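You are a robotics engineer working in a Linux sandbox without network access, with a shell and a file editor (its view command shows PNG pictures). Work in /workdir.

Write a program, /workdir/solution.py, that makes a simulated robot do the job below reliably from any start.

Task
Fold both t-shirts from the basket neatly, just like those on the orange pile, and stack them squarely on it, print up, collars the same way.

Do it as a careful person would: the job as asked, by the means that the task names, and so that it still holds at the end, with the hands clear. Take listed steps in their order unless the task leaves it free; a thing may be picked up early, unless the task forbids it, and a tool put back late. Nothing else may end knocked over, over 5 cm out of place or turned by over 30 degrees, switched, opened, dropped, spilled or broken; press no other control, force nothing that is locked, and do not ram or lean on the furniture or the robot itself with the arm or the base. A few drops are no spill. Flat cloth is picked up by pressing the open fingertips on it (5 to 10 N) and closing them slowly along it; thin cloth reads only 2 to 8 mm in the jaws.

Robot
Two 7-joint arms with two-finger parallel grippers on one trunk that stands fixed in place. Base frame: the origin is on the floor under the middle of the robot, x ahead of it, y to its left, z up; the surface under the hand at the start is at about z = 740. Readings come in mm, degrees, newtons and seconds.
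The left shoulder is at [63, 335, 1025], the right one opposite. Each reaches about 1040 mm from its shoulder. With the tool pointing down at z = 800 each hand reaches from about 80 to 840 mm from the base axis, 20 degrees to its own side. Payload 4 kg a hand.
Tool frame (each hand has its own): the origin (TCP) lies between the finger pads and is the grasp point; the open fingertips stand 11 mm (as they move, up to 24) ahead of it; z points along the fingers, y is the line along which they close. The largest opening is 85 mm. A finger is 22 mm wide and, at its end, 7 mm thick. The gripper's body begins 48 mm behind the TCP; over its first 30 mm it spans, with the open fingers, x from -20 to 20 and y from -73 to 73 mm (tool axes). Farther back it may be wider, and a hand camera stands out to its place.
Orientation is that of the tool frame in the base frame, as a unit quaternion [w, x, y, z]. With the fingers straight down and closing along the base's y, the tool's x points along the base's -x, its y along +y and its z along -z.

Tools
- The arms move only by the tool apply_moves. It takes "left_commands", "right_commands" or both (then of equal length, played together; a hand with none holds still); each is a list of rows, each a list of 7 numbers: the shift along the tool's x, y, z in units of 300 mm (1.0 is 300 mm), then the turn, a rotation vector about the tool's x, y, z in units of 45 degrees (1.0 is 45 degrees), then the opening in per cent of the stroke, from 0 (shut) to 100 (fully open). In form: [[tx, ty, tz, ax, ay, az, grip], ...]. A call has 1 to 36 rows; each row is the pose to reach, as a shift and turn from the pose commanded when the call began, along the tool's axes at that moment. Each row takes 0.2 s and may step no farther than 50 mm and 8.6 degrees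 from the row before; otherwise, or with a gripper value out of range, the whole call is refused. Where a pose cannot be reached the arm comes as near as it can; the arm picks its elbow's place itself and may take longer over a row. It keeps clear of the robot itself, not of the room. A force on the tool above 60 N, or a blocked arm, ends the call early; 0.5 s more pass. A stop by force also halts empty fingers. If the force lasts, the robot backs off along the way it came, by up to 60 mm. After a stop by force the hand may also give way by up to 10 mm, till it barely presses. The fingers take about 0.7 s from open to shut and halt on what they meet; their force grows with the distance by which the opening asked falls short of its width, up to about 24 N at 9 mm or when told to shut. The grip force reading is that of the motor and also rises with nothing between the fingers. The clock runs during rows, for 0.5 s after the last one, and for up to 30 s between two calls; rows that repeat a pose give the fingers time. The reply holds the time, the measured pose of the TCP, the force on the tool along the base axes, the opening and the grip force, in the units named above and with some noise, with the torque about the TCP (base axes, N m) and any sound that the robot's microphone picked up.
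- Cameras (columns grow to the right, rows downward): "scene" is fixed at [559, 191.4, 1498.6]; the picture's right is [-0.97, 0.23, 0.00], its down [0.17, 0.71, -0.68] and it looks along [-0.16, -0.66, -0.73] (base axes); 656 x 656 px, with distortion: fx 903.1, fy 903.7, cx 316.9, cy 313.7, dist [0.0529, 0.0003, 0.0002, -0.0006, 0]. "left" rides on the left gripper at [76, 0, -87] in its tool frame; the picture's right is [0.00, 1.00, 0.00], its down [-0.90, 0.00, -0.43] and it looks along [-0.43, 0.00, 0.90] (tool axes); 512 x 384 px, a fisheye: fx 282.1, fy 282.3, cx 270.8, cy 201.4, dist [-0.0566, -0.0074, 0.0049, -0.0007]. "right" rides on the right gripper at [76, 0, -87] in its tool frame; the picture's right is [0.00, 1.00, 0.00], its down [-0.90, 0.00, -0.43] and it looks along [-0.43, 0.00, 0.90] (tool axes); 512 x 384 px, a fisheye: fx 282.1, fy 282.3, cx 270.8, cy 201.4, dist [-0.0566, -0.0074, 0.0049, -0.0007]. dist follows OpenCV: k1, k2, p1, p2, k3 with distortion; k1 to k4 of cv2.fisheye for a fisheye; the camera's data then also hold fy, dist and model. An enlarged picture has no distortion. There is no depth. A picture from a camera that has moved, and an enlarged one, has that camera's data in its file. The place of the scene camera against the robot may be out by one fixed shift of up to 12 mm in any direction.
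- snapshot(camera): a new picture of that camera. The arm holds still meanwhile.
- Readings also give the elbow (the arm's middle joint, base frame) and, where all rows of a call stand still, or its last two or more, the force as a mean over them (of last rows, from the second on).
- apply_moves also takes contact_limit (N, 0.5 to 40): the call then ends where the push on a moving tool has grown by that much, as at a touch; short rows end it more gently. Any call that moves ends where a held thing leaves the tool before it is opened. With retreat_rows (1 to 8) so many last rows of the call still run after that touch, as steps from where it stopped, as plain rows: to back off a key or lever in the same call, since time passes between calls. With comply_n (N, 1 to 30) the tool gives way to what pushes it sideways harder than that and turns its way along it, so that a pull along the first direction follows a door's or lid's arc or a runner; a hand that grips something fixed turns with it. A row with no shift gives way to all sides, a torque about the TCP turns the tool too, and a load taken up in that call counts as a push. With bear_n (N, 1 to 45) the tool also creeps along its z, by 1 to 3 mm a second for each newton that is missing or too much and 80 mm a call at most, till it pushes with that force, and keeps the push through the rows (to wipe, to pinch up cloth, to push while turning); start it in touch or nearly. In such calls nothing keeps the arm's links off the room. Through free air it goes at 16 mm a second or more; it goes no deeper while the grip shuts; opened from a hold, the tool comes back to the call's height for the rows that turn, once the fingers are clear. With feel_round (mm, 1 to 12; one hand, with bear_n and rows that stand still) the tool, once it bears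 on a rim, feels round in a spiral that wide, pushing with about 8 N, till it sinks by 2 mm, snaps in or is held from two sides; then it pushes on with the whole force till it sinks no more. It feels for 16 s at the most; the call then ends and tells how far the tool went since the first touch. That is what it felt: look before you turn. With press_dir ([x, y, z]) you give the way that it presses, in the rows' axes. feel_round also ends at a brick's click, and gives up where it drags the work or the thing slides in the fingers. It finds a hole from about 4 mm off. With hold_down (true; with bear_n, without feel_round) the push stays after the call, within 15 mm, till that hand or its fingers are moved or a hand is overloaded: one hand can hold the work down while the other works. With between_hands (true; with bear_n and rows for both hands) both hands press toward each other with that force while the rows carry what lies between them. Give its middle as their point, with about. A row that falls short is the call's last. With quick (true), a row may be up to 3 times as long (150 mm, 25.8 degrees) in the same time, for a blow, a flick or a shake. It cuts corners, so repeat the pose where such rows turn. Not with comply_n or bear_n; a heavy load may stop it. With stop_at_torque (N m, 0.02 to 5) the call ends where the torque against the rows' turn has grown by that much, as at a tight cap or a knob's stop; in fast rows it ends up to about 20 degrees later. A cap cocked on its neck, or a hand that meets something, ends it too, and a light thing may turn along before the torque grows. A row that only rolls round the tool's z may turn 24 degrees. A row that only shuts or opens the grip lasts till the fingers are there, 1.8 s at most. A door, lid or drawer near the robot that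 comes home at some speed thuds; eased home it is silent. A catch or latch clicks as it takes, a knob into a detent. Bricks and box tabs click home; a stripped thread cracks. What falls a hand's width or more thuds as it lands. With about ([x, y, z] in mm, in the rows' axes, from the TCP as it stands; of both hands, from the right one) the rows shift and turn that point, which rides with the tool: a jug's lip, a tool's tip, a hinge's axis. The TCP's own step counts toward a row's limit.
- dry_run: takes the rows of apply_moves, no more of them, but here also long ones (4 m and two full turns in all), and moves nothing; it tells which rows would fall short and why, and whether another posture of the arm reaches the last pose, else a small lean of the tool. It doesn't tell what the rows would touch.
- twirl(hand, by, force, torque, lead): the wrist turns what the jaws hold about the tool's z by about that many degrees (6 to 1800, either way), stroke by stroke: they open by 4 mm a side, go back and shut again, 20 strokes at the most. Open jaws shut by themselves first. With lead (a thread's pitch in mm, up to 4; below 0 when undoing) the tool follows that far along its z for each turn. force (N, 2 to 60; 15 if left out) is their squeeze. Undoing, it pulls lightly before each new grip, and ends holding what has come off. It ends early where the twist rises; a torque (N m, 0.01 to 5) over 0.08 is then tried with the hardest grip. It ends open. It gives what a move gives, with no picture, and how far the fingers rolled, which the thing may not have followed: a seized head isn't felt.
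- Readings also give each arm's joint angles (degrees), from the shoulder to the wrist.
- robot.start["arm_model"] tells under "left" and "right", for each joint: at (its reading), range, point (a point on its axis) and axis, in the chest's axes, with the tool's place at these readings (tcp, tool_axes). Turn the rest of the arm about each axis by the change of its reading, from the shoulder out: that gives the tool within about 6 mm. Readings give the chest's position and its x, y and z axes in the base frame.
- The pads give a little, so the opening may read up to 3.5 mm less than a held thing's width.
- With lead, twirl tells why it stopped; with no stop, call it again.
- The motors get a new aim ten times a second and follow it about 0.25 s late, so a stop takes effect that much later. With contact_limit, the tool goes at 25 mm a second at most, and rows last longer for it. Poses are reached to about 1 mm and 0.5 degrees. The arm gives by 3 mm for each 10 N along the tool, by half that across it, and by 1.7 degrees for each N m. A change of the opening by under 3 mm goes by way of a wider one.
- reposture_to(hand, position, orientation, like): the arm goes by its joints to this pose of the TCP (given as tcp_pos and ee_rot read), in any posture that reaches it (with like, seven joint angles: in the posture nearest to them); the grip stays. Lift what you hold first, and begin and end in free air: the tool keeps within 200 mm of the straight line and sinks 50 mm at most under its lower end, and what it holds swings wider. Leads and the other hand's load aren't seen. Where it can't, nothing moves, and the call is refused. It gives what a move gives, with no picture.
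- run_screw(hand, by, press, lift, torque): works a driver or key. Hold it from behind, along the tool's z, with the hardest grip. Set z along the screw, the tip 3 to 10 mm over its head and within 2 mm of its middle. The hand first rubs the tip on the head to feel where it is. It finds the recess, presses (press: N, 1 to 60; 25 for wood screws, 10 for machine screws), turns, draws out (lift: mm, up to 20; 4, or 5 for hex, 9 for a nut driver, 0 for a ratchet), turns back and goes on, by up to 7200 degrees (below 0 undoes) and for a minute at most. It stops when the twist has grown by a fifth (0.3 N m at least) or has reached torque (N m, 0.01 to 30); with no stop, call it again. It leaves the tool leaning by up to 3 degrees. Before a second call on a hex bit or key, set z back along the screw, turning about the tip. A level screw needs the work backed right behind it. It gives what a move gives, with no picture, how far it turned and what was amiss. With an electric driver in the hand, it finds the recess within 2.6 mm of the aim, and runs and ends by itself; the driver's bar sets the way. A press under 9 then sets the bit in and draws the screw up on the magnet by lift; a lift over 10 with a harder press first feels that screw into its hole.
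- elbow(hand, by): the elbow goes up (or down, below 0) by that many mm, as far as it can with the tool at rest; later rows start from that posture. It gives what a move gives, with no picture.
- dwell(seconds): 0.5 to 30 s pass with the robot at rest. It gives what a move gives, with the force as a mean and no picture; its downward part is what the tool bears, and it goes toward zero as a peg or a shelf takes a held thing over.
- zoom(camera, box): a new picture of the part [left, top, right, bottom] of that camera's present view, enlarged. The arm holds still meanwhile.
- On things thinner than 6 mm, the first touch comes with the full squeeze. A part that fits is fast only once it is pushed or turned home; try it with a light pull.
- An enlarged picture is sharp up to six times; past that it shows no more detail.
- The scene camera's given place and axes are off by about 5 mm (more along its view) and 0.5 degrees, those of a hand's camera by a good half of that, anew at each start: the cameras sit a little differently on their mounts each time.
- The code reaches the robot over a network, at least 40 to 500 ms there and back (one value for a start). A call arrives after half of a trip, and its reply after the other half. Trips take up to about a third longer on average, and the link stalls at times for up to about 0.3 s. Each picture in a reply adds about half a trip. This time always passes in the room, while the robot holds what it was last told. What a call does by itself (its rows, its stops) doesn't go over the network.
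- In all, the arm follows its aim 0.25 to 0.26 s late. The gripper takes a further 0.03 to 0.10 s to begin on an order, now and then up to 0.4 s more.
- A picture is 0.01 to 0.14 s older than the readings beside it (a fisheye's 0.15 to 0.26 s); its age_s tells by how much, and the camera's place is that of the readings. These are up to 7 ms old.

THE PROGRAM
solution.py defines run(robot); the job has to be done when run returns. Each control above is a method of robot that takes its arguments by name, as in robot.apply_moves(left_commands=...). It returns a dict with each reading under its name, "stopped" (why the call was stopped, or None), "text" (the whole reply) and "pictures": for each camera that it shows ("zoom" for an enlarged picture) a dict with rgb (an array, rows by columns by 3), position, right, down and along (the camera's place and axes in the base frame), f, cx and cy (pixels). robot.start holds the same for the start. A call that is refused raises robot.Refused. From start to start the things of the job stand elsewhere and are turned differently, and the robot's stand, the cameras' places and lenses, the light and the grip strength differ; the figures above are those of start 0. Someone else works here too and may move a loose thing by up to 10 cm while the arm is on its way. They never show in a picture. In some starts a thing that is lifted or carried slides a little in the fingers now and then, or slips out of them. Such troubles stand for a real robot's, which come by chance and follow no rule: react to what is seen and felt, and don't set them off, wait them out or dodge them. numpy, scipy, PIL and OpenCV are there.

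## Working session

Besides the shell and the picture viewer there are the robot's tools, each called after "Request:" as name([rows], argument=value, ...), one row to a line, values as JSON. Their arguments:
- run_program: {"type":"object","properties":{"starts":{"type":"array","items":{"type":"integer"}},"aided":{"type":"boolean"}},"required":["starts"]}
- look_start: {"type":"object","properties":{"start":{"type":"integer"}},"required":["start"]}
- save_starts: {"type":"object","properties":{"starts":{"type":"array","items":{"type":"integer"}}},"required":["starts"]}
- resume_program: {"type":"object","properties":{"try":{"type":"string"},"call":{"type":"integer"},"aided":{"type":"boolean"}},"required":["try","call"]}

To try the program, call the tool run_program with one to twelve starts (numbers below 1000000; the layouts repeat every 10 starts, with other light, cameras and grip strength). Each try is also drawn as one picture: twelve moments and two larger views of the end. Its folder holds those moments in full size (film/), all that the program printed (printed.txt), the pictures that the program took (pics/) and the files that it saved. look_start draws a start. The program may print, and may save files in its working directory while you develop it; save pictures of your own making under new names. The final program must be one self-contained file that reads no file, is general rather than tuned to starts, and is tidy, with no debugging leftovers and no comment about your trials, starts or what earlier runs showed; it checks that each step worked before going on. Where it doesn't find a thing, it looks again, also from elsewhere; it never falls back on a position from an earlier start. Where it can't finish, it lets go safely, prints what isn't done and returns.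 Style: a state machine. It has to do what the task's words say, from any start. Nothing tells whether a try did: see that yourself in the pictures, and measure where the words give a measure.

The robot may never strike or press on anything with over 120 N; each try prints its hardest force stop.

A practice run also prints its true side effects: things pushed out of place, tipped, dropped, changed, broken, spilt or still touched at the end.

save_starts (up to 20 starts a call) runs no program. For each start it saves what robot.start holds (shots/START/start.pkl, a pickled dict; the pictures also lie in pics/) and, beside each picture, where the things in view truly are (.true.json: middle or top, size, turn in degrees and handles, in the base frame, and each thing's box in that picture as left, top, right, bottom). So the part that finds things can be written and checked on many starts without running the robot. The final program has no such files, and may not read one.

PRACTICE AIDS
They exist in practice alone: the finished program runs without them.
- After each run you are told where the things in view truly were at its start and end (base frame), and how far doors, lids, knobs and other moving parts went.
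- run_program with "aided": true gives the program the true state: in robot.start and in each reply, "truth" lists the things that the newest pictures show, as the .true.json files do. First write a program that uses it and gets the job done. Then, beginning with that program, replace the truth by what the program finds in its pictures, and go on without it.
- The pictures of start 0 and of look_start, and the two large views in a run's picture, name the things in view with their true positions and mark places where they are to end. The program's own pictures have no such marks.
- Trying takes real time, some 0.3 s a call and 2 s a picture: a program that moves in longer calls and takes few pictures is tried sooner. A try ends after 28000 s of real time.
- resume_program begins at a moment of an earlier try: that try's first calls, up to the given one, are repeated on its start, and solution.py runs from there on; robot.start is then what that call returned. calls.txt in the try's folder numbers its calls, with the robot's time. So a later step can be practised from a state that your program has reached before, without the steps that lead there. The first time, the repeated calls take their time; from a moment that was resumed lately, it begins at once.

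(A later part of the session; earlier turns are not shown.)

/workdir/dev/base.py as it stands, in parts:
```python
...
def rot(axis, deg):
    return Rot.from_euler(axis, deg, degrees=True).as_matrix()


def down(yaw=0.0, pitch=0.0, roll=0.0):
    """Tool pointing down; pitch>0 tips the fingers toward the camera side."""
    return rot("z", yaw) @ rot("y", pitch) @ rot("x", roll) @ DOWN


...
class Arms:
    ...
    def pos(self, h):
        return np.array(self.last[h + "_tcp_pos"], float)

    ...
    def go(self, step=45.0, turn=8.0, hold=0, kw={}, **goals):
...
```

View /workdir/runs/003_start0/film.png

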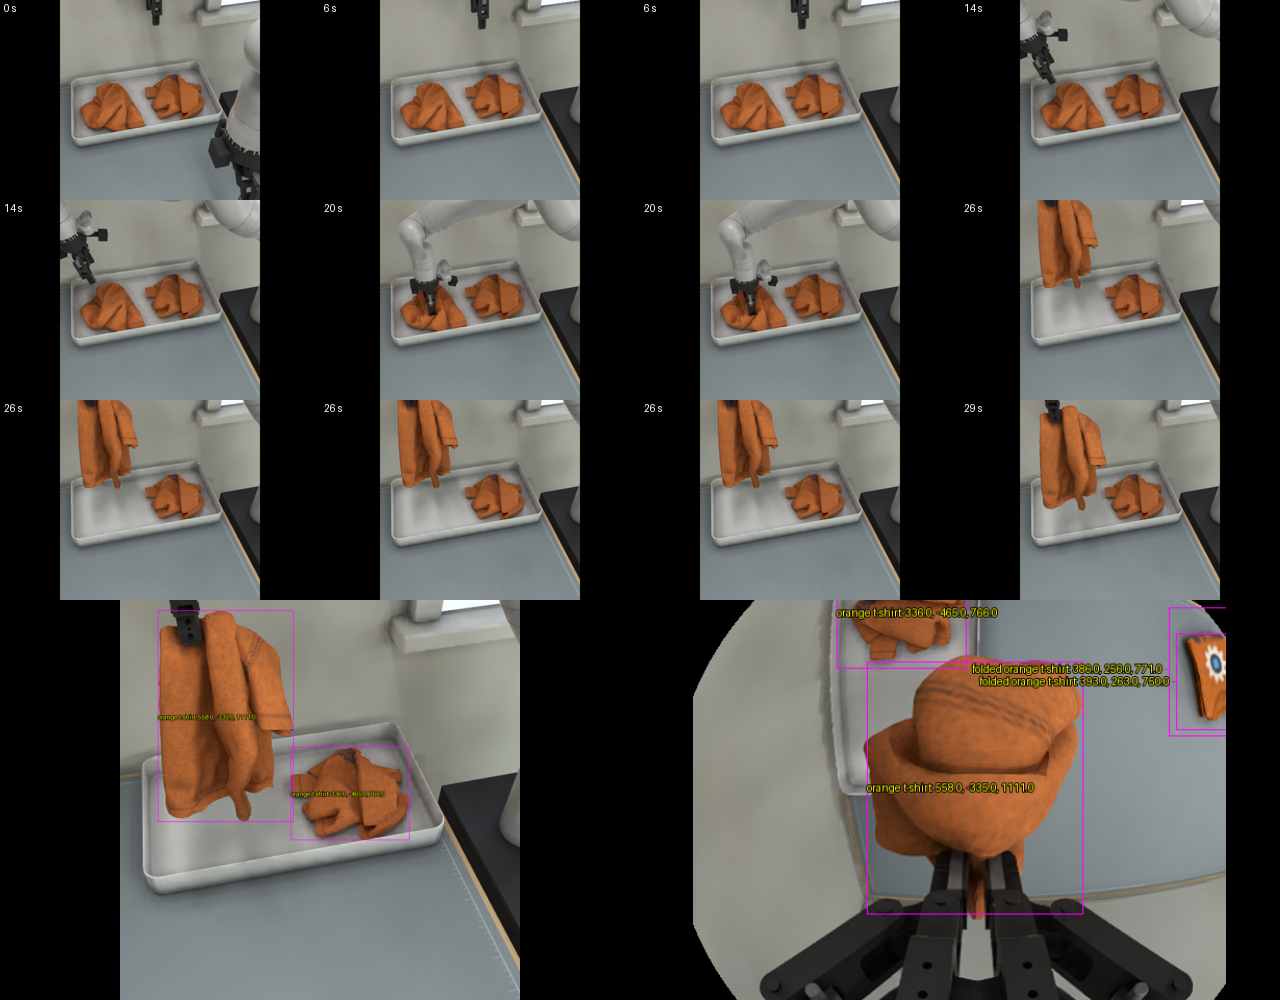

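```bash
cd /workdir; cat > dev/mont.py <<'EOF'
#!/usr/bin/env python3
"""mont.py out cols height files..."""
import sys,cv2,numpy as np,os
out,cols,H=sys.argv[1],int(sys.argv[2]),int(sys.argv[3])
ims=[]
for f in sys.argv[4:]:
    a=cv2.imread(f)
    if a is None: continue
    a=cv2.resize(a,(int(a.shape[1]*H/a.shape[0]),H),interpolation=cv2.INTER_AREA)
    parts=f.split('/')
    lab=(parts[1].split('_')[-1]+' ' if parts[0]=='runs' else '')+os.path.basename(f)[:-4]
    cv2.putText(a,lab,(3,14),0,.45,(0,0,0),3);cv2.putText(a,lab,(3,14),0,.45,(0,255,255),1)
    ims.append(a)
rows=[np.hstack(ims[i:i+cols]) for i in range(0,len(ims),cols)]
W=max(r.shape[1] for r in rows)
cv2.imwrite(out,np.vstack([np.pad(r,((0,0),(0,W-r.shape[1]),(0,0))) for r in rows]))
EOF
chmod +x dev/mont.py; P=runs/003_start0/pics; dev/mont.py view/a.png 3 480 $P/002_left.png $P/005_left.png $P/009_zoom.png $P/011_right.png $P/012_zoom.png $P/016_zoom.png; cat $P/009_zoom.json; cat $P/003_zoom.json; cat runs/003_start0/calls.txt | tail -14; sed -n 1,30p runs/003_start0/printed.txt | cut -c1-200
```

```text
{"position": [382.3, 234.1, 1054.4], "right": [-0.4053, 0.9142, -0.0023], "down": [0.8986, 0.3988, 0.183], "along": [0.1682, 0.0721, -0.9831], "f": 369.1, "cx": 257.8, "cy": 345.7, "age_s": 0.242}{"position": [411.8, -5.5, 1248.8], "right": [0.0009, 1.0, -0.0026], "down": [0.9535, -0.0001, 0.3013], "along": [0.3013, -0.0028, -0.9535], "f": 305.2, "cx": 281.1, "cy": 366.9, "age_s": 0.246}9 10.4 s apply_moves
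10 10.5 s snapshot
11 10.6 s zoom
12 14.4 s apply_moves
13 14.6 s snapshot
14 14.7 s zoom
15 16.3 s apply_moves
16 20.2 s apply_moves
17 22.6 s apply_moves
18 26.0 s apply_moves
19 26.1 s snapshot
20 28.6 s apply_moves
21 28.8 s snapshot
22 28.9 s zoom
/workdir/runs/003_start0
move 7 rows sim 2.0 real 2.5 None [] ('left', [475.9, -5.4, 1151.4], 85.6, [1.0, -0.7, 0.1]) ('right', [400.9, -501.0, 1077.6], 85.1, [0.4, 0.3, 0.1])
time_s: 2.0
left_tcp_pos: [475.9, -5.4, 1151.4]
left_ee_rot: [-0.069, 0.001, 0.998, -0.001]
left_ft_force: [1.0, -0.7, 0.1]
left_ft_torque: [0.01, -0.01, -0.04]
left_opening: 85.6
left_finger_force: 0.1
left_joint angles: [33.7, 41.2, -9.2, 27.6, 0.9, 117.5, 139.5]
left_elbow: [294.7, 183.3, 1340.4]
left hand out of reach, approached as far as the arm can: row 4 (row 4: joint 6 at its end (1 is at the shoulder); short by 7.0 mm and 1.0 degrees)
right_tcp_pos: [400.9, -501.0, 1077.6]
right_ee_rot: [0.001, -0.001, 1.0, 0.0]
right_ft_force: [0.4, 0.3, 0.1]
right_ft_torque: [-0.01, 0.01, -0.02]
right_opening: 85.1
right_finger_force: 0.1
right_joint angles: [-8.8, 9.7, 21.8, 90.5, -3.6, 80.5, -148.9]
right_elbow: [130.9, -348.8, 1436.9]
left joints allow a turn about the tool's z of: [40.0, -320.0]
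right joints allow a turn about the tool's z of: [30.0, -330.0]
chest position: [-0.0, 0.0, 1024.8]
chest axes: [[1.0, 0.0, 0.0], [0.0, 1.0, 0.0], [0.0, 0.0, 1.0]]
snap left real 1.6 None
1.08 times; it has an f, cx and cy of its own 1.3558785915374756 (512, 512, 3)
move 5 rows sim 2.0 real 1.4 None [] ('left', [500.9, 101.3, 1197.9], 85.6, [0.4, 0.2, -0.5])
snap left real 1.9 None
move 7 rows sim 2.2 real 1.9 None [] ('left', [429.5, 254.6, 949.9], 85.6, [-0.2, -0.1, 1.0])
snap left real 2.4 None
```

View /workdir/view/a.png

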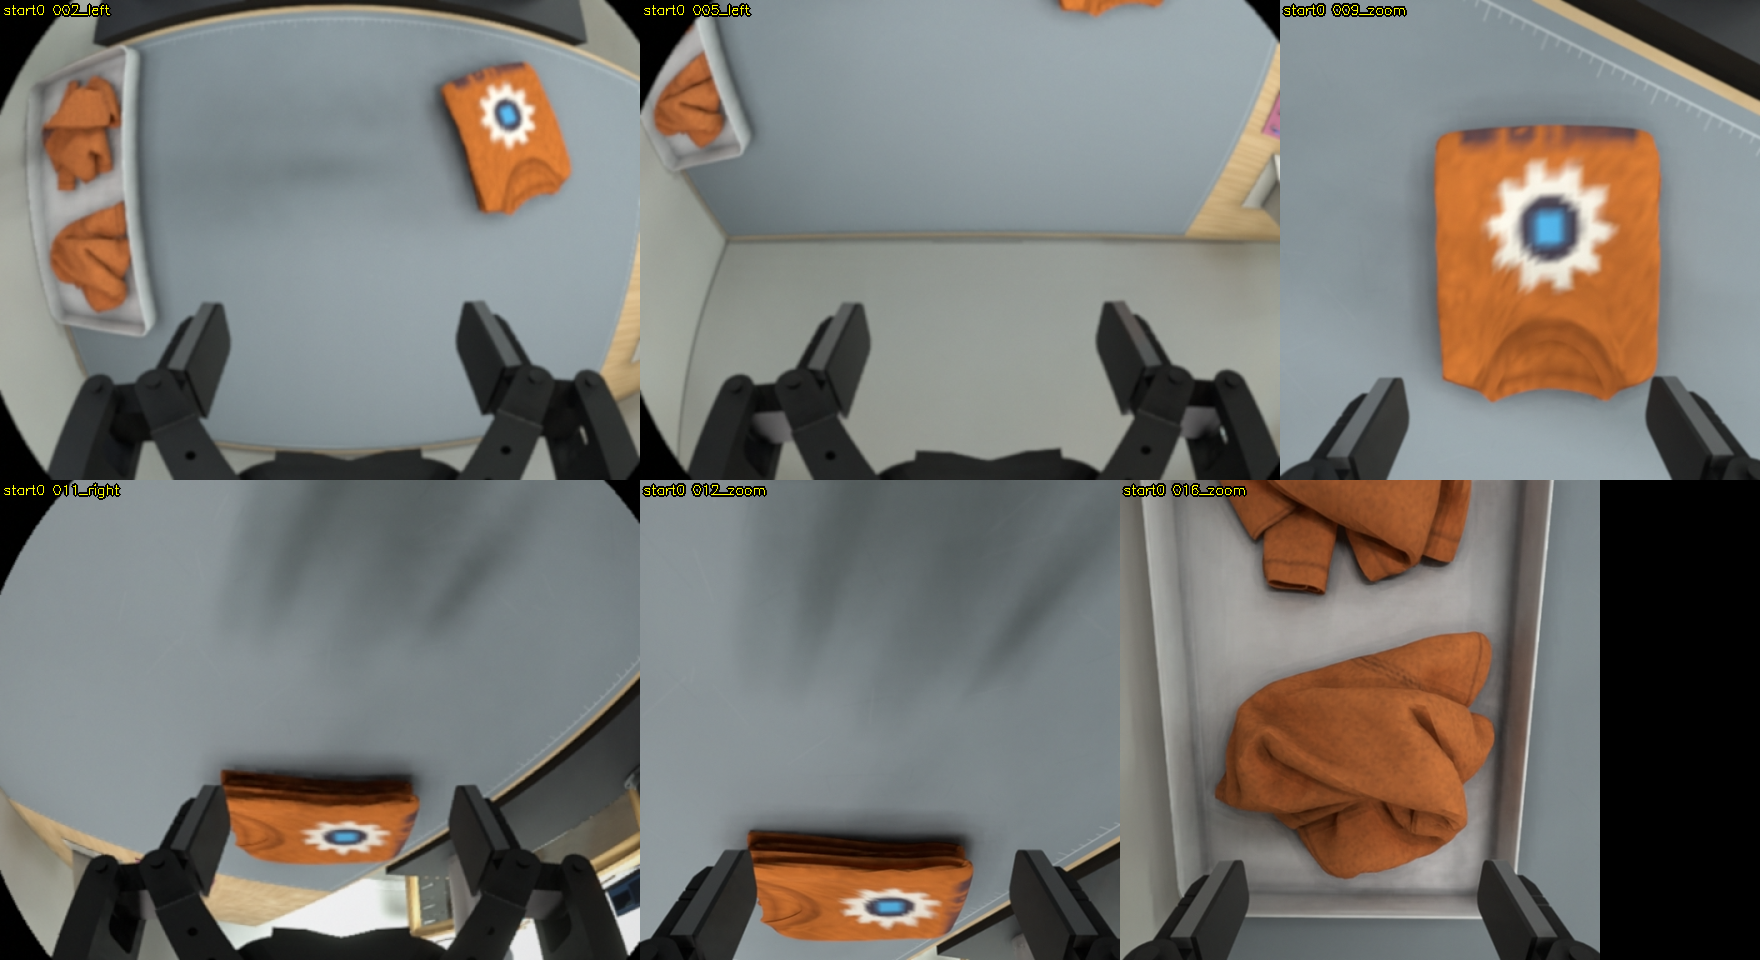

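```bash
cd /workdir; which gcc cc clang g++ tcc node rustc go java as ld; python3 -V; python3 -c "import numba" 2>&1; python3 -c "import matplotlib" 2>&1 | tail -1
cat > dev/cam.py <<'EOF'
import numpy as np, cv2, json
def load(path):
    d=json.load(open(path[:-4]+'.json')); d={k:(np.array(v,float) if isinstance(v,list) else v) for k,v in d.items()}
    d['rgb']=cv2.imread(path)[:,:,::-1].copy(); return d
def project(pic, pts):
    d = np.asarray(pts, float) - pic["position"]
    x, y, z = d @ pic["right"], d @ pic["down"], d @ pic["along"]
    k = pic.get("dist")
    if pic.get("model") == "fisheye":
        r = np.hypot(x, y) + 1e-9
        t = np.arctan2(r, z)
        s = t * (1 + k[0] * t**2 + k[1] * t**4 + k[2] * t**6 + k[3] * t**8) / r
        ok = t < 1.08
    else:
        s = 1 / np.maximum(z, 1e-3)
        ok = z > 1
        if k is not None:
            r2 = (x * x + y * y) * s * s
            s = s * (1 + k[0] * r2 + k[1] * r2**2)
    return np.stack([pic["cx"] + pic["f"] * x * s, pic["cy"] + pic.get("fy", pic["f"]) * y * s], -1), ok
def ortho(pic,z=740,res=2.,X=(100,1200),Y=(-700,700)):
    xs=np.arange(X[0],X[1],res); ys=np.arange(Y[0],Y[1],res)
    P=np.stack([*np.meshgrid(xs,ys,indexing='ij'),np.full((len(xs),len(ys)),float(z))],-1)
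    uv,ok=project(pic,P); uv[~ok]=-9
    im=cv2.remap(pic['rgb'][:,:,::-1].copy(),uv[...,0].astype('f4'),uv[...,1].astype('f4'),cv2.INTER_LINEAR)
    for x in range(X[0],X[1],100):
        for y in range(Y[0],Y[1],100):
            cv2.circle(im,(int((y-Y[0])/res),int((x-X[0])/res)),1,(0,0,255),-1)
        cv2.putText(im,str(x),(0,int((x-X[0])/res)+4),0,.35,(0,255,255))
    for y in range(Y[0],Y[1],100): cv2.putText(im,str(y),(int((y-Y[0])/res)-12,10),0,.35,(0,255,255))
    return im
EOF
cd dev; python3 -c "
from cam import *
a=[ortho(load('../'+f)) for f in ['runs/003_start0/pics/002_left.png','shots/2/pics/000_left.png','shots/3/pics/000_left.png','shots/1/pics/000_left.png']]
cv2.imwrite('../view/a.png',np.vstack([np.hstack(a[:2]),np.hstack(a[2:])]))
"
```

```text
Python 3.13.15
Traceback (most recent call last):
  File "<string>", line 1, in <module>
    import numba
ModuleNotFoundError: No module named 'numba'
ModuleNotFoundError: No module named 'matplotlib'which: no gcc in (/usr/local/sbin:/usr/local/bin:/usr/sbin:/usr/bin:/sbin:/bin)
which: no cc in (/usr/local/sbin:/usr/local/bin:/usr/sbin:/usr/bin:/sbin:/bin)
which: no clang in (/usr/local/sbin:/usr/local/bin:/usr/sbin:/usr/bin:/sbin:/bin)
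which: no g++ in (/usr/local/sbin:/usr/local/bin:/usr/sbin:/usr/bin:/sbin:/bin)
which: no tcc in (/usr/local/sbin:/usr/local/bin:/usr/sbin:/usr/bin:/sbin:/bin)
which: no node in (/usr/local/sbin:/usr/local/bin:/usr/sbin:/usr/bin:/sbin:/bin)
which: no rustc in (/usr/local/sbin:/usr/local/bin:/usr/sbin:/usr/bin:/sbin:/bin)
which: no go in (/usr/local/sbin:/usr/local/bin:/usr/sbin:/usr/bin:/sbin:/bin)
which: no java in (/usr/local/sbin:/usr/local/bin:/usr/sbin:/usr/bin:/sbin:/bin)
which: no as in (/usr/local/sbin:/usr/local/bin:/usr/sbin:/usr/bin:/sbin:/bin)
which: no ld in (/usr/local/sbin:/usr/local/bin:/usr/sbin:/usr/bin:/sbin:/bin)
```

View /workdir/view/a.png

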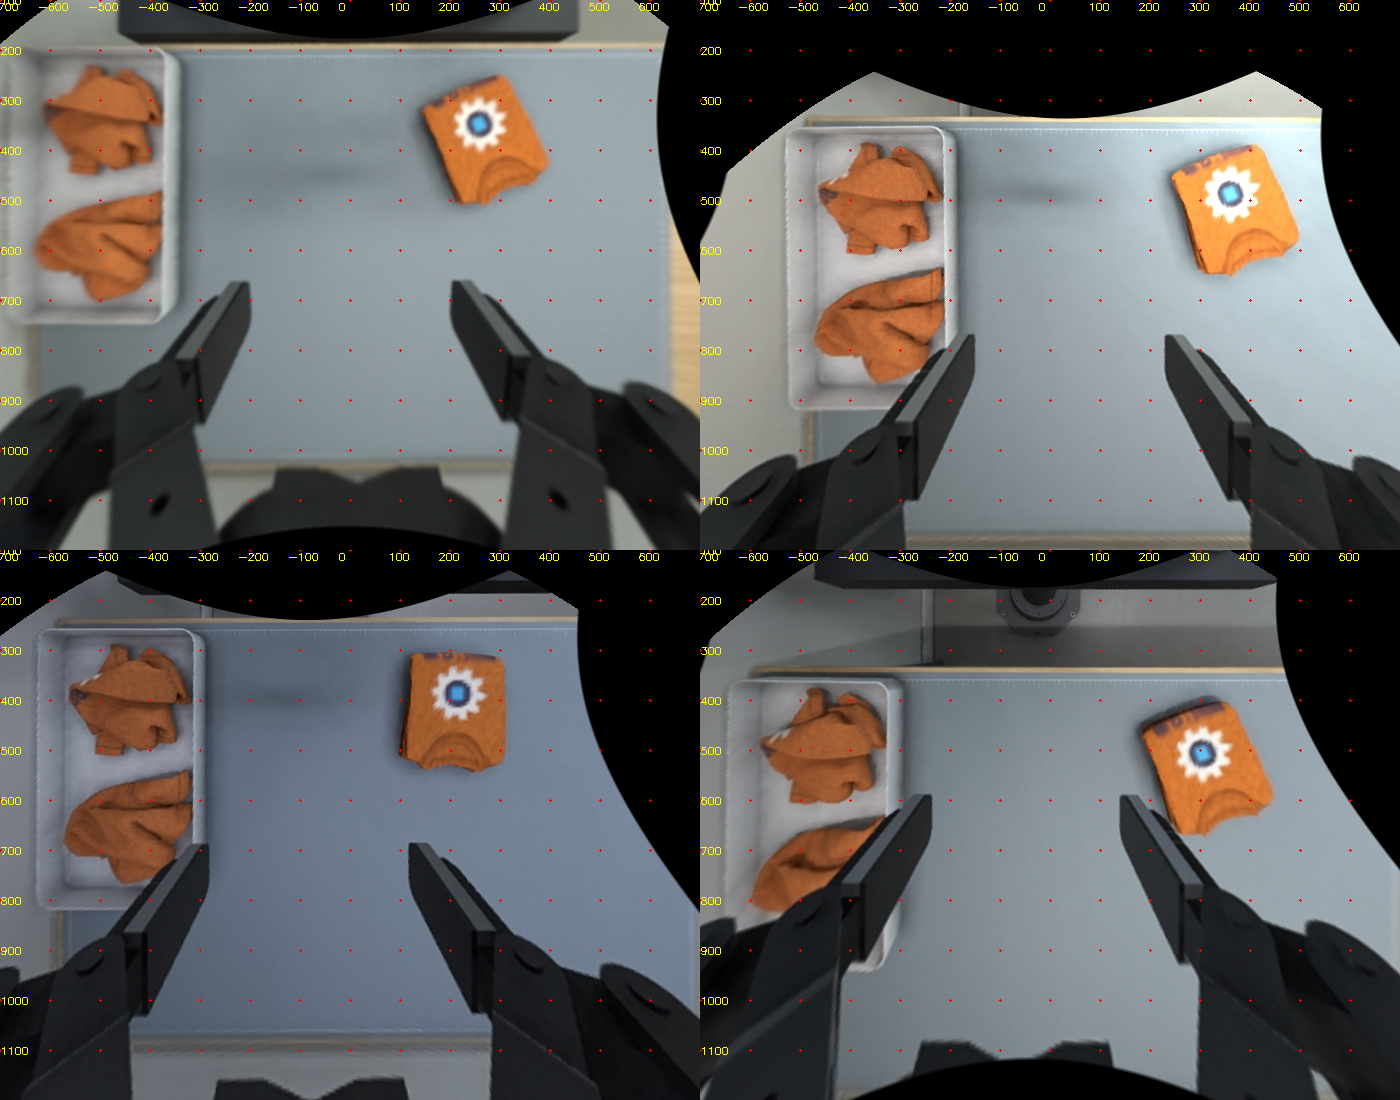

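```bash
cd /workdir/dev; cat > kin.py <<'EOF'
import numpy as np, pickle
from scipy.spatial.transform import Rotation as Rot
from base import *
import cv2
class Kin:
    def __init__(s, start, h):
        m=start['arm_model'][h]; c=np.array(start['chest position'])
        s.at=np.radians(m['at']); s.lim=np.radians(m['range']); s.pt=np.array(m['point'])+c; s.ax=np.array(m['axis']); s.ax/=np.linalg.norm(s.ax,axis=1)[:,None]
        s.tcp=np.array(m['tcp'])+c; s.R=np.array(m['tool_axes']).T
    def fk(s,q):
        R=np.eye(3); t=np.zeros(3); P=[];Ax=[]
        for i in range(7):
            p=R@s.pt[i]+t; a=R@s.ax[i]; P.append(p);Ax.append(a)
            T=cv2.Rodrigues(a*(q[i]-s.at[i]))[0]
            R=T@R; t=T@(t-p)+p
        return R@s.tcp+t,R@s.R,np.array(P),np.array(Ax)
    def ik(s,p,R,q=None,n=40):
        q=s.at.copy() if q is None else q.copy()
        for it in range(n):
            pp,RR,P,Ax=s.fk(q)
            e=np.r_[(p-pp)/300,cv2.Rodrigues(R@RR.T)[0].ravel()]
            ne=np.linalg.norm(e)
            if ne<3e-3: break
            J=np.vstack([np.cross(Ax,pp-P).T/300,Ax.T])
            e2=e*min(1,.5/ne)
            for _ in range(2):
                dq=J.T@np.linalg.solve(J@J.T+.003*np.eye(6),e2)
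                bad=((q<=s.lim[:,0])&(dq<0))|((q>=s.lim[:,1])&(dq>0))
                if not bad.any():break
                J[:,bad]=0
            q=np.clip(q+dq,s.lim[:,0],s.lim[:,1])
        return q,ne<3e-3
if __name__=='__main__':
    st=pickle.load(open('../shots/0/start.pkl','rb'))
    K=Kin(st,'left')
    print(K.fk(np.radians([33.7, 41.2, -9.2, 27.6, 0.9, 117.5, 139.5]))[0])
    for s in range(20):
        d=pickle.load(open(f'../shots/{s}/start.pkl','rb')); print(s,d['left_joint angles'],d['right_joint angles'])
    for y in (335,150,0,-150):
      print('y',y)
      for z in (760,900,1000,1100,1200,1300,1400,1500):
        out=[]
        for pitch in (25,0,-20,-45,-70,-90):
            ok=[x for x in range(150,1150,25) if K.ik(np.array([x,y,z]),down(0,pitch))[1]]
            out.append('%4d:%4s-%4s'%(pitch,min(ok) if ok else '',max(ok) if ok else ''))
        print('%5d'%z,*out)
EOF
python3 kin.py
```

```text
[ 475.80852985   -5.57500549 1151.09914315]
0 [32.1, 24.2, -23.0, 80.7, 9.4, 77.0, 124.6] [-17.1, 15.8, 24.2, 88.8, -6.6, 76.9, -138.0]
1 [54.1, 23.9, 7.7, 73.3, -3.2, 83.0, 133.4] [-100.2, -27.8, -59.8, 120.3, -24.6, 76.1, -130.1]
2 [24.8, 38.7, -17.9, 46.1, 11.1, 96.4, 142.3] [-100.3, -28.6, -61.2, 116.9, -25.3, 79.1, -132.5]
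3 [42.3, 39.1, -11.8, 40.0, 7.6, 101.4, 129.9] [-1.2, 10.2, 33.1, 92.6, -5.7, 78.9, -145.0]
4 [47.7, 22.7, -1.3, 67.6, 0.5, 89.6, 131.1] [-82.2, -20.8, -44.5, 121.9, -15.0, 73.8, -136.1]
5 [31.9, 42.4, -10.0, 41.3, 6.7, 96.7, 141.5] [-6.4, 8.3, 31.1, 103.3, -4.6, 69.6, -141.2]
6 [37.2, 51.2, -16.1, 33.3, 12.6, 96.5, 133.9] [0.2, 12.0, 34.6, 88.8, -6.9, 81.4, -145.2]
7 [41.5, 48.7, 4.0, 33.8, -3.1, 97.5, 140.7] [-83.0, -20.0, -48.6, 121.2, -15.5, 72.9, -139.1]
8 [45.6, 20.4, -1.2, 73.3, 0.4, 86.3, 133.2] [25.0, 19.2, 62.0, 88.1, -17.0, 82.9, -142.2]
9 [42.2, 22.0, -6.7, 80.7, 2.6, 77.4, 131.0] [-106.8, -36.9, -62.3, 110.6, -32.2, 88.8, -129.2]
10 [36.2, 42.4, 3.2, 36.4, -2.2, 101.2, 145.7] [-13.1, 12.3, 27.4, 87.6, -5.7, 81.5, -139.2]
11 [54.2, 24.3, 7.4, 73.3, -3.1, 82.5, 133.0] [-94.6, -24.9, -53.9, 121.8, -20.7, 74.5, -130.8]
12 [57.2, 19.5, 17.4, 71.7, -5.7, 89.6, 139.3] [41.4, 20.2, 76.3, 89.1, -19.7, 86.1, -144.6]
13 [53.7, 23.2, 7.7, 67.5, -3.0, 89.4, 133.4] [-7.9, 5.2, 27.1, 97.3, -2.4, 78.1, -144.6]
14 [46.0, 21.8, -1.7, 77.6, 0.6, 80.6, 132.3] [-82.2, -20.1, -45.3, 123.4, -14.9, 71.7, -136.5]
15 [48.6, 37.0, 7.3, 45.4, -4.5, 97.8, 136.5] [-9.6, 11.1, 29.4, 96.7, -5.6, 73.7, -139.9]
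16 [31.9, 41.5, -8.1, 42.6, 5.4, 96.2, 142.7] [-83.2, -20.8, -48.0, 118.9, -15.8, 75.9, -138.9]
17 [51.6, 22.7, 6.1, 79.7, -2.4, 77.8, 134.5] [-83.2, -22.5, -44.6, 111.8, -15.6, 84.9, -137.8]
18 [49.2, 36.2, 9.3, 49.1, -5.5, 95.0, 137.8] [44.8, 23.2, 86.3, 103.4, -23.9, 76.3, -132.8]
19 [43.9, 22.6, -4.0, 84.3, 1.6, 73.2, 132.0] [-106.5, -36.8, -61.5, 105.7, -31.9, 93.3, -131.4]
y 335
  760   25: 175- 650    0: 300- 775  -20: 425- 875  -45: 525-1000  -70: 150-1050  -90: 150-1050
  900   25: 150- 625    0: 225- 750  -20: 375- 875  -45: 525-1000  -70: 600-1075  -90: 150-1075
 1000   25: 150- 575    0: 150- 725  -20: 150- 825  -45: 425- 975  -70: 600-1075  -90: 825-1100
 1100   25: 150- 475    0: 150- 675  -20: 150- 800  -45: 150- 950  -70: 150-1050  -90: 600-1075
 1200   25:    -        0: 150- 575  -20: 150- 725  -45: 150- 875  -70: 150-1025  -90: 150-1075
 1300   25:    -        0:    -      -20: 150- 625  -45: 150- 800  -70: 150- 975  -90: 150-1050
 1400   25:    -        0:    -      -20:    -      -45: 150- 700  -70: 150- 900  -90: 150-1000
 1500   25:    -        0:    -      -20:    -      -45: 250- 500  -70: 150- 775  -90: 150- 925
y 150
  760   25: 150- 625    0: 225- 750  -20: 350- 875  -45: 425- 975  -70: 150-1025  -90: 150-1000
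  900   25: 150- 600    0: 150- 725  -20: 150- 850  -45: 150- 975  -70: 150-1050  -90: 150-1050
 1000   25: 150- 550    0: 150- 700  -20: 150- 825  -45: 150- 950  -70: 150-1050  -90: 150-1075
 1100   25: 150- 450    0: 150- 650  -20: 150- 775  -45: 150- 925  -70: 150-1025  -90: 150-1075
 1200   25: 150- 275    0: 150- 550  -20: 150- 700  -45: 150- 850  -70: 150-1000  -90: 150-1050
 1300   25:    -        0:    -      -20: 150- 575  -45: 150- 775  -70: 150- 950  -90: 150-1025
 1400   25:    -        0:    -      -20:    -      -45: 150- 650  -70: 150- 875  -90: 150- 975
 1500   25:    -        0:    -      -20:    -      -45: 300- 425  -70: 150- 750  -90: 150- 900
y 0
  760   25: 150- 575    0: 150- 700  -20: 150- 800  -45: 150- 925  -70: 150- 975  -90: 150- 950
  900   25: 150- 550    0: 150- 675  -20: 150- 800  -45: 150- 925  -70: 150-1000  -90: 150-1000
 1000   25: 150- 500    0: 150- 650  -20: 150- 750  -45: 150- 900  -70: 150-1000  -90: 150-1025
 1100   25: 150- 400    0: 150- 575  -20: 150- 700  -45: 150- 850  -70: 150- 975  -90: 150-1000
 1200   25: 150- 250    0: 150- 450  -20: 150- 625  -45: 150- 800  -70: 150- 925  -90: 150-1000
 1300   25:    -        0:    -      -20: 150- 475  -45: 150- 700  -70: 150- 875  -90: 150- 950
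 1400   25:    -        0:    -      -20:    -      -45: 150- 550  -70: 150- 800  -90: 150- 900
 1500   25:    -        0:    -      -20:    -      -45:    -      -70: 150- 650  -90: 150- 800
y -150
  760   25: 150- 475    0: 150- 600  -20: 150- 700  -45: 150- 825  -70: 150- 875  -90: 150- 850
  900   25: 150- 450    0: 150- 575  -20: 150- 675  -45: 150- 825  -70: 150- 900  -90: 150- 900
 1000   25: 150- 400    0: 150- 525  -20: 150- 650  -45: 150- 800  -70: 150- 900  -90: 150- 925
 1100   25: 150- 300    0: 150- 450  -20: 150- 575  -45: 150- 750  -70: 150- 875  -90: 150- 900
 1200   25: 150- 150    0: 150- 275  -20: 150- 450  -45: 150- 650  -70: 150- 825  -90: 150- 875
 1300   25:    -        0:    -      -20:    -      -45: 150- 525  -70: 150- 750  -90: 150- 850
 1400   25:    -        0:    -      -20:    -      -45:    -      -70: 150- 625  -90: 150- 775
 1500   25:    -        0:    -      -20:    -      -45:    -      -70:    -      -90: 150- 650
```

```bash
cd /workdir; cat >> dev/base.py <<'EOF'

def tool(heading=0.0, pitch=0.0, roll=0.0):
    """camera on top; pitch tips the fingers from straight down toward the heading; roll is about the (upward) tool axis"""
    return rot("z", heading) @ rot("y", -pitch) @ rot("z", roll) @ np.diag([1.0, -1.0, -1.0])

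EOF
cat > dev/e2.py <<'EOF'
def run(robot):
    import os
    S = int(os.getcwd().split("start")[-1].split("_")[0])
    A = Arms(robot)
    T0 = time.time()
    idx = 0 if S == 0 else 1
    tr = robot.start["truth"]
    shirts = [t for t in tr if t["name"] == "orange t-shirt"]
    other = np.array(shirts[1 - idx]["centre"]); c = np.array(shirts[idx]["centre"])
    def T(r=None):
        ts = [t for t in (r or A.last)["truth"] if t["name"] == "orange t-shirt"]
        t = max(ts, key=lambda t: np.linalg.norm(np.array(t["centre"]) - other))
        print("TRUTH", t["own_corners"], t["neck"], t["lies_open"], t["top_z"], "real", round(time.time() - T0), time.ctime())
        return np.array(t["own_corners"])
    def look(h, zoom=None):
        r = robot.snapshot(camera=h)
        if zoom: robot.zoom(camera=h, box=zoom)
        return r
    Q = dict(step=100, turn=20, kw=dict(quick=True))
    A.go(left=([420, 200, 1050], tool(0, 0, -90), 100), right=([450, -400, 1000], tool(0, 0, -90), 100), **Q)
    A.go(left=([420, 150, 1000], tool(-55, 75), 100), right=([c[0], c[1], 840], tool(), 60), **Q)
    print(A.last["text"])
    A.go(right=([c[0], c[1], 790], tool(), 60), step=25)
    A.go(right=(None, None, 0))
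    A.go(right=([c[0] + 30, c[1] + 60, 1100], tool(0, 20), 0))
    A.go(right=([600, -100, 1300], tool(20, 60), 0))
    k = T(look("left", [130, 20, 410, 300]))
    hold, free = "right", "left"
    for rep in range(2):
        sg = 1 if free == "left" else -1
        i = k[:, 2].argmin(); tip = k[i]
        d = A.pos(hold) - tip; L = np.linalg.norm(d)
        g = tip + d / L * 22
        print("hang", L, i)
        R = tool(-55 if free == "left" else 40, 65)
        A.go(**{free: (g - R[:, 2] * 70, R, 100)})
        look(free)
        A.go(**{free: (g + R[:, 2] * 8, R, 100)}, step=30)
        A.go(**{free: (None, None, 0)})
        look(free)
        if rep == 0:
            A.go(left=([560, 0, 1200], tool(-45, 70), 0), right=([600, -200, 1200], tool(20, 40), 0))
            A.go(right=(None, None, 100))
            A.go(left=([600, -80, 1470], tool(-35, 80), 0), right=([380, -290, 1100], tool(40, 75), 100))
            hold, free = free, hold
            k = T(look("right", [130, 20, 410, 300]))
    W = L - 22 - 10
    yc = -60
    A.go(left=([480, yc + W / 2 - 40, 1250], tool(-25, 55), 0), right=([480, yc - W / 2 + 40, 1150], tool(25, 55), 0))
    A.go(left=([400, yc + W / 2, 1200], tool(-25, 40), 0), right=([400, yc - W / 2, 1200], tool(25, 40), 0))
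    T(look("scene"))
    A.go(left=([400, yc + W / 2, 1080], tool(-25, 30), 0), right=([400, yc - W / 2, 1080], tool(25, 30), 0))
    A.go(left=([780, yc + W / 2, 775], tool(-25, 30), 0), right=([780, yc - W / 2, 775], tool(25, 30), 0))
    A.go(left=(None, None, 60), right=(None, None, 60))
    A.go(left=([740, yc + W / 2 + 20, 900], None, 60), right=([740, yc - W / 2 - 20, 900], None, 60))
    A.go(left=([500, 90, 1200], tool(0, 18), 100), right=([500, -200, 1200], tool(0, 18), 100), **Q)
    look("left"); T(look("right", [60, 0, 360, 260]))
    for _ in range(4):
        t = time.time(); robot.dwell(seconds=1); print("dwell", time.time() - t)
EOF
cat dev/base.py dev/e2.py > solution.py
```

```text
(no output)
```

Request:
run_program(starts=[0,5], aided=true)

```text
start 0: the program ran to its end; ended at 60 s after 38 calls; force stops 0; side effects: none; picture: runs/004_start0/film.png
truly, at the start (base frame, mm): orange t-shirt middle [575.0, -460.0, 770.0], its own corners (two of the hem, then the upper outer ends) [[557.0, -452.0, 745.0], [591.0, -511.0, 745.0], [612.0, -548.0, 749.0], [510.0, -386.0, 745.0]], the middle of its top edge [574.0, -575.0, 745.0], 24% lying open; orange t-shirt middle [336.0, -465.0, 766.0], its own corners (two of the hem, then the upper outer ends) [[388.0, -459.0, 749.0], [369.0, -467.0, 746.0], [299.0, -407.0, 745.0], [420.0, -545.0, 745.0]], the middle of its top edge [287.0, -509.0, 746.0], 22% lying open; shirt basket middle [460.0, -475.0, 765.0], turned -91.0 degrees; folded orange t-shirt middle [386.0, 256.0, 771.0], turned -66.0 degrees; folded orange t-shirt middle [393.0, 263.0, 750.0], turned -68.0 degrees
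truly, at the end (base frame, mm): orange t-shirt middle [764.0, -103.0, 753.0], its own corners (two of the hem, then the upper outer ends) [[755.0, 93.0, 761.0], [740.0, 99.0, 742.0], [781.0, -227.0, 754.0], [772.0, -226.0, 788.0]], the middle of its top edge [657.0, -263.0, 749.0], 37% lying open; orange t-shirt middle [336.0, -465.0, 766.0], its own corners (two of the hem, then the upper outer ends) [[388.0, -459.0, 749.0], [369.0, -467.0, 746.0], [299.0, -407.0, 745.0], [420.0, -545.0, 745.0]], the middle of its top edge [287.0, -509.0, 746.0], 22% lying open
real 28.4 None [] ('left', [561.6, 0.7, 1200.2], 4.8, [0.6, -0.6, 0.4]) ('right', [598.9, -201.7, 1197.9], 6.7, [-0.3, 0.6, -1.2])
move 1 rows sim 1.6 real 24.9 None [] ('right', [598.9, -201.7, 1198.0], 85.3, [-0.6, -0.6, -0.6])
move 7 rows sim 2.2 real 16.4 stopped in row 6 (right hand): the arm was blocked (upper arm on something outside); the commanded pose is now the measured one [] ('left', [585.3, -52.8, 1379.1], 4.8, [-2.2, -0.2, -0.3]) ('right', [455.5, -254.3, 1134.9], 85.3, [-0.2, 0.2, 0.2])
TRUTH [[586.0, -74.0, 1346.0], [592.0, -45.0, 1361.0], [588.0, -53.0, 1006.0], [559.0, -79.0, 1024.0]] [633.0, -127.0, 965.0] 0.09 1399.0 real 271 Tue Dec 22 13:12:01 2026
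hang 373.10982297441586 2
move 5 rows sim 3.0 real 13.4 None [] ('right', [544.1, -91.9, 1058.8], 85.3, [0.3, 0.2, 0.9])
move 3 rows sim 1.4 real 6.1 None [] ('right', [591.1, -49.3, 1026.4], 85.3, [-0.3, 0.9, -0.2])
move 1 rows sim 2.0 real 10.6 None [] ('right', [590.9, -49.5, 1026.3], 3.7, [-0.5, 0.8, 0.4])
move 5 rows sim 3.5 real 25.7 None [] ('left', [480.1, 71.4, 1249.8], 4.8, [0.0, -0.7, -0.9]) ('right', [479.8, -189.5, 1148.4], 3.7, [0.2, 0.7, 0.1])
move 3 rows sim 1.3 real 10.0 None [] ('left', [399.9, 108.9, 1199.1], 5.2, [0.9, -0.8, -0.2]) ('right', [400.2, -229.8, 1199.5], 3.7, [0.9, 0.7, -0.5])
TRUTH [[395.0, 104.0, 1177.0], [392.0, 107.0, 1139.0], [401.0, -229.0, 1175.0], [368.0, -242.0, 1212.0]] [401.0, -264.0, 1028.0] 0.18 1249.0 real 344 Tue Dec 22 13:13:14 2026
move 3 rows sim 1.5 real 8.8 None [] ('left', [399.5, 111.4, 1081.0], 4.7, [-0.4, -1.3, -0.1]) ('right', [398.9, -232.4, 1081.7], 3.7, [-0.2, 0.4, -0.7])
move 11 rows sim 4.5 real 43.0 None [] ('left', [779.2, 109.2, 773.8], 5.0, [0.2, -0.8, 0.3]) ('right', [780.5, -230.0, 775.1], 3.7, [-0.1, -0.3, 1.1])
move 1 rows sim 1.3 real 9.6 None [] ('left', [779.0, 108.7, 773.8], 51.3, [0.5, 0.1, -0.6]) ('right', [780.7, -229.5, 775.3], 51.2, [0.7, -0.7, 0.7])
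move 3 rows sim 1.2 real 6.1 None [] ('left', [737.2, 130.7, 898.9], 51.3, [-0.1, -0.2, -0.2]) ('right', [740.0, -250.2, 898.8], 51.2, [0.2, -1.0, 0.1])
move 4 rows sim 1.7 real 3.9 None [] ('left', [505.3, 95.1, 1197.8], 85.0, [1.3, 0.2, -1.5]) ('right', [503.0, -198.6, 1199.7], 85.4, [0.7, 0.6, -0.7])
TRUTH [[755.0, 93.0, 761.0], [740.0, 99.0, 742.0], [781.0, -227.0, 754.0], [772.0, -226.0, 788.0]] [657.0, -263.0, 749.0] 0.37 791.0 real 419 Tue Dec 22 13:14:29 2026
dwell 0.8633639812469482
dwell 1.3060274124145508
dwell 0.8498601913452148
dwell 0.9460535049438477

start 5: the program ran to its end; ended at 67 s after 38 calls; force stops 0; side effects: none; picture: runs/004_start5/film.png
truly, at the start (base frame, mm): orange t-shirt middle [571.0, -463.0, 770.0], its own corners (two of the hem, then the upper outer ends) [[553.0, -455.0, 745.0], [587.0, -514.0, 745.0], [609.0, -550.0, 749.0], [505.0, -390.0, 745.0]], the middle of its top edge [571.0, -578.0, 745.0], 24% lying open; orange t-shirt middle [332.0, -470.0, 766.0], its own corners (two of the hem, then the upper outer ends) [[383.0, -464.0, 749.0], [364.0, -472.0, 746.0], [294.0, -413.0, 745.0], [416.0, -549.0, 745.0]], the middle of its top edge [284.0, -515.0, 746.0], 23% lying open; shirt basket middle [456.0, -479.0, 765.0], turned -90.0 degrees; folded orange t-shirt middle [407.0, 216.0, 771.0], turned -70.0 degrees; folded orange t-shirt middle [416.0, 225.0, 750.0], turned -72.0 degrees
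truly, at the end (base frame, mm): orange t-shirt middle [571.0, -463.0, 770.0], its own corners (two of the hem, then the upper outer ends) [[553.0, -455.0, 745.0], [587.0, -514.0, 745.0], [609.0, -550.0, 749.0], [505.0, -390.0, 745.0]], the middle of its top edge [571.0, -578.0, 745.0], 24% lying open; orange t-shirt middle [693.0, -58.0, 747.0], its own corners (two of the hem, then the upper outer ends) [[583.0, -80.0, 741.0], [796.0, -276.0, 744.0], [498.0, -179.0, 745.0], [817.0, 177.0, 745.0]], the middle of its top edge [589.0, 67.0, 742.0], 62% lying open
.4])
move 1 rows sim 5.6 real 63.4 None [] ('left', [616.0, -140.9, 1007.0], 3.2, [0.4, -0.5, 0.1])
move 6 rows sim 2.1 real 19.0 None [] ('left', [558.5, 1.5, 1200.9], 3.2, [0.5, -0.3, -0.1]) ('right', [601.4, -197.7, 1203.8], 7.5, [0.6, 0.6, -0.5])
move 1 rows sim 1.4 real 11.5 None [] ('right', [601.4, -197.6, 1203.1], 85.2, [-0.4, 0.4, 0.0])
move 7 rows sim 3.6 real 21.5 None [] ('left', [604.1, -76.8, 1468.1], 3.2, [0.1, -0.7, -0.8]) ('right', [381.9, -292.6, 1100.2], 85.2, [0.7, -0.4, 0.1])
TRUTH [[576.0, -71.0, 1190.0], [666.0, -124.0, 1028.0], [638.0, -64.0, 1058.0], [606.0, -79.0, 1450.0]] [539.0, -110.0, 1287.0] 0.12 1494.0 real 319 Tue Dec 22 13:12:47 2026
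hang 446.93115800982133 1
move 6 rows sim 2.2 real 9.1 None [] ('right', [613.6, -163.9, 1080.1], 85.2, [0.0, -0.5, 0.6])
move 3 rows sim 1.2 real 5.9 None [] ('right', [668.9, -114.8, 1047.1], 85.2, [0.3, 0.8, 0.3])
move 1 rows sim 5.6 real 23.8 None [] ('right', [669.1, -114.6, 1047.1], 2.7, [-1.1, -0.1, -0.9])
move 7 rows sim 3.2 real 27.1 None [] ('left', [479.9, 104.8, 1247.8], 3.2, [0.5, 0.0, -1.2]) ('right', [479.7, -228.1, 1145.3], 2.7, [-0.2, 0.7, -0.7])
move 3 rows sim 1.1 real 10.9 None [] ('left', [398.8, 147.8, 1203.0], 3.2, [0.1, -0.1, 0.1]) ('right', [399.1, -269.5, 1200.5], 2.7, [0.8, 0.6, 0.4])
TRUTH [[383.0, -76.0, 978.0], [420.0, -267.0, 1177.0], [340.0, -172.0, 924.0], [391.0, 151.0, 1187.0]] [343.0, 65.0, 1034.0] 0.3 1232.0 real 401 Tue Dec 22 13:14:09 2026
move 3 rows sim 2.1 real 10.3 None [] ('left', [397.5, 146.9, 1079.0], 3.2, [-0.7, -0.3, -0.1]) ('right', [398.8, -263.0, 1079.7], 2.7, [-0.3, -0.1, 0.0])
move 11 rows sim 4.8 real 27.3 None [] ('left', [778.3, 146.3, 777.0], 3.2, [-0.7, 0.2, -0.3]) ('right', [778.9, -272.7, 776.5], 2.7, [0.0, 0.2, -0.6])
move 1 rows sim 2.1 real 11.6 None [] ('left', [777.8, 148.2, 775.5], 51.3, [-0.2, 0.3, 0.3]) ('right', [778.8, -272.9, 776.8], 50.5, [-0.5, -0.6, 0.1])
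move 3 rows sim 1.2 real 4.9 None [] ('left', [741.9, 171.5, 899.8], 50.6, [0.0, 0.8, -0.9]) ('right', [738.0, -289.2, 900.9], 50.5, [-0.3, -0.6, -0.7])
move 4 rows sim 1.9 real 2.1 None [] ('left', [506.5, 88.7, 1200.6], 84.8, [-0.9, -1.3, -0.5]) ('right', [500.7, -196.3, 1200.8], 85.0, [0.4, -0.2, -0.5])
TRUTH [[583.0, -80.0, 741.0], [796.0, -276.0, 744.0], [498.0, -179.0, 745.0], [817.0, 177.0, 745.0]] [589.0, 67.0, 742.0] 0.62 786.0 real 460 Tue Dec 22 13:15:09 2026
dwell 0.7715950012207031
dwell 0.7674071788787842
dwell 0.7727794647216797
dwell 0.7859678268432617
```

```bash
cd /workdir; ls runs/004_start0/pics/*.png | xargs -n1 basename | tr '\n' ' '; dev/mont.py view/a.png 5 300 $(ls runs/004_start0/pics/*.png | tail -n +4); dev/mont.py view/b.png 5 300 $(ls runs/004_start5/pics/*.png | tail -n +4); grep -v "^left_\|^right_\|^chest" runs/004_start0/printed.txt | head -18 | cut -c1-220;  grep -v "^left_\|^right_\|^chest" runs/004_start5/printed.txt | head -18 | cut -c1-220
```

```text
000_left.png 000_right.png 000_scene.png 009_left.png 010_zoom.png 012_left.png 017_left.png 022_right.png 023_zoom.png 025_right.png 029_right.png 032_scene.png 039_left.png 040_right.png 041_zoom.png move 5 rows sim 2.4 real 1.8 None [] ('left', [418.4, 196.1, 1049.6], 85.6, [0.8, -0.7, 0.2]) ('right', [450.0, -401.6, 998.5], 85.1, [0.0, 0.0, -0.4])
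move 5 rows sim 5.6 real 8.1 None [] ('left', [423.7, 157.8, 1004.9], 85.6, [0.1, -0.8, -0.5]) ('right', [573.8, -459.2, 840.0], 51.1, [0.0, -0.3, 0.0])
time_s: 8.0
left hand out of reach, approached as far as the arm can: row 5 (row 5: joint 4, 7 at its end (1 is at the shoulder); short by 7.0 mm and 7.0 degrees)
left joints allow a turn about the tool's z of: [0.0, -360.0]
right joints allow a turn about the tool's z of: [230.0, -210.0]
move 3 rows sim 1.2 real 9.7 None [] ('right', [575.4, -459.6, 791.3], 51.1, [0.9, -0.7, 1.5])
move 1 rows sim 2.0 real 34.6 None [] ('right', [575.3, -459.9, 791.8], 7.1, [-0.2, 0.2, 1.4])
move 8 rows sim 2.3 real 41.1 None [] ('right', [605.4, -400.0, 1100.0], 7.1, [-0.2, -1.1, -1.5])
move 9 rows sim 2.4 real 37.3 None [] ('right', [602.9, -100.2, 1300.2], 6.7, [0.9, -0.3, -0.7])
TRUTH [[651.0, -64.0, 1038.0], [680.0, -63.0, 1046.0], [682.0, -46.0, 1189.0], [517.0, -112.0, 1103.0]] [702.0, -130.0, 1183.0] 0.16 1317.0 real 137 Tue Dec 22 13:09:46 2026
hang 269.022099463966 0
move 6 rows sim 2.4 real 11.2 None [] ('left', [609.1, -15.2, 1087.7], 85.6, [-0.4, 1.3, -0.3])
move 3 rows sim 1.4 real 6.3 None [] ('left', [652.4, -73.5, 1057.8], 85.6, [-0.4, 0.2, 1.2])
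move 1 rows sim 5.6 real 36.2 None [] ('left', [651.9, -74.1, 1057.9], 37.8, [0.3, 0.1, 0.2])
move 5 rows sim 2.5 real 28.4 None [] ('left', [561.6, 0.7, 1200.2], 4.8, [0.6, -0.6, 0.4]) ('right', [598.9, -201.7, 1197.9], 6.7, [-0.3, 0.6, -1.2])
move 1 rows sim 1.6 real 24.9 None [] ('right', [598.9, -201.7, 1198.0], 85.3, [-0.6, -0.6, -0.6])
move 7 rows sim 2.2 real 16.4 stopped in row 6 (right hand): the arm was blocked (upper arm on something outside); the commanded pose is now the measured one [] ('left', [585.3, -52.8, 1379.1], 4.8, [-2.2, -0.2, -0.3]) (
move 5 rows sim 2.6 real 2.3 None [] ('left', [424.0, 200.7, 1050.2], 85.1, [0.4, -0.4, 0.0]) ('right', [452.5, -400.7, 999.6], 85.2, [-0.1, -0.4, -0.8])
move 5 rows sim 4.2 real 4.0 None [] ('left', [417.4, 155.4, 1007.1], 85.1, [0.3, 0.8, 0.5]) ('right', [327.8, -474.3, 841.6], 51.3, [0.9, -0.3, 0.1])
time_s: 6.8
left hand out of reach, approached as far as the arm can: row 5 (row 5: joint 4 at its end (1 is at the shoulder); short by 8.0 mm and 9.0 degrees)
left joints allow a turn about the tool's z of: [10.0, -340.0]
right joints allow a turn about the tool's z of: [280.0, -230.0]
move 3 rows sim 1.2 real 10.8 None [] ('right', [331.8, -466.3, 787.6], 51.3, [-0.5, -0.2, 1.2])
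move 1 rows sim 5.5 real 85.4 None [] ('right', [331.6, -465.8, 787.7], 8.2, [0.4, 0.0, 0.8])
move 8 rows sim 2.9 real 45.0 None [] ('right', [361.6, -409.7, 1096.9], 7.5, [-0.1, 0.1, -0.5])
move 10 rows sim 2.7 real 19.5 None [] ('right', [601.2, -100.9, 1301.7], 7.5, [0.4, 0.4, -0.6])
TRUTH [[668.0, -128.0, 1054.0], [605.0, -84.0, 1099.0], [591.0, -48.0, 1122.0], [614.0, -136.0, 988.0]] [571.0, -138.0, 1133.0] 0.14 1300.0 real 172 Tue Dec 22 13:10:21 2026
hang 315.91698276604257 3
move 7 rows sim 2.2 real 12.7 None [] ('left', [577.4, -81.1, 1037.4], 85.1, [1.3, -0.8, 0.2])
move 3 rows sim 1.2 real 9.6 None [] ('left', [616.7, -141.0, 1007.0], 85.1, [0.2, -0.4, 0.4])
move 1 rows sim 5.6 real 63.4 None [] ('left', [616.0, -140.9, 1007.0], 3.2, [0.4, -0.5, 0.1])
move 6 rows sim 2.1 real 19.0 None [] ('left', [558.5, 1.5, 1200.9], 3.2, [0.5, -0.3, -0.1]) ('right', [601.4, -197.7, 1203.8], 7.5, [0.6, 0.6, -0.5])
move 1 rows sim 1.4 real 11.5 None [] ('right', [601.4, -197.6, 1203.1], 85.2, [-0.4, 0.4, 0.0])
move 7 rows sim 3.6 real 21.5 None [] ('left', [604.1, -76.8, 1468.1], 3.2, [0.1, -0.7, -0.8]) ('right', [381.9, -292.6, 1100.2], 85.2, [0.7, -0.4, 0.1])
```

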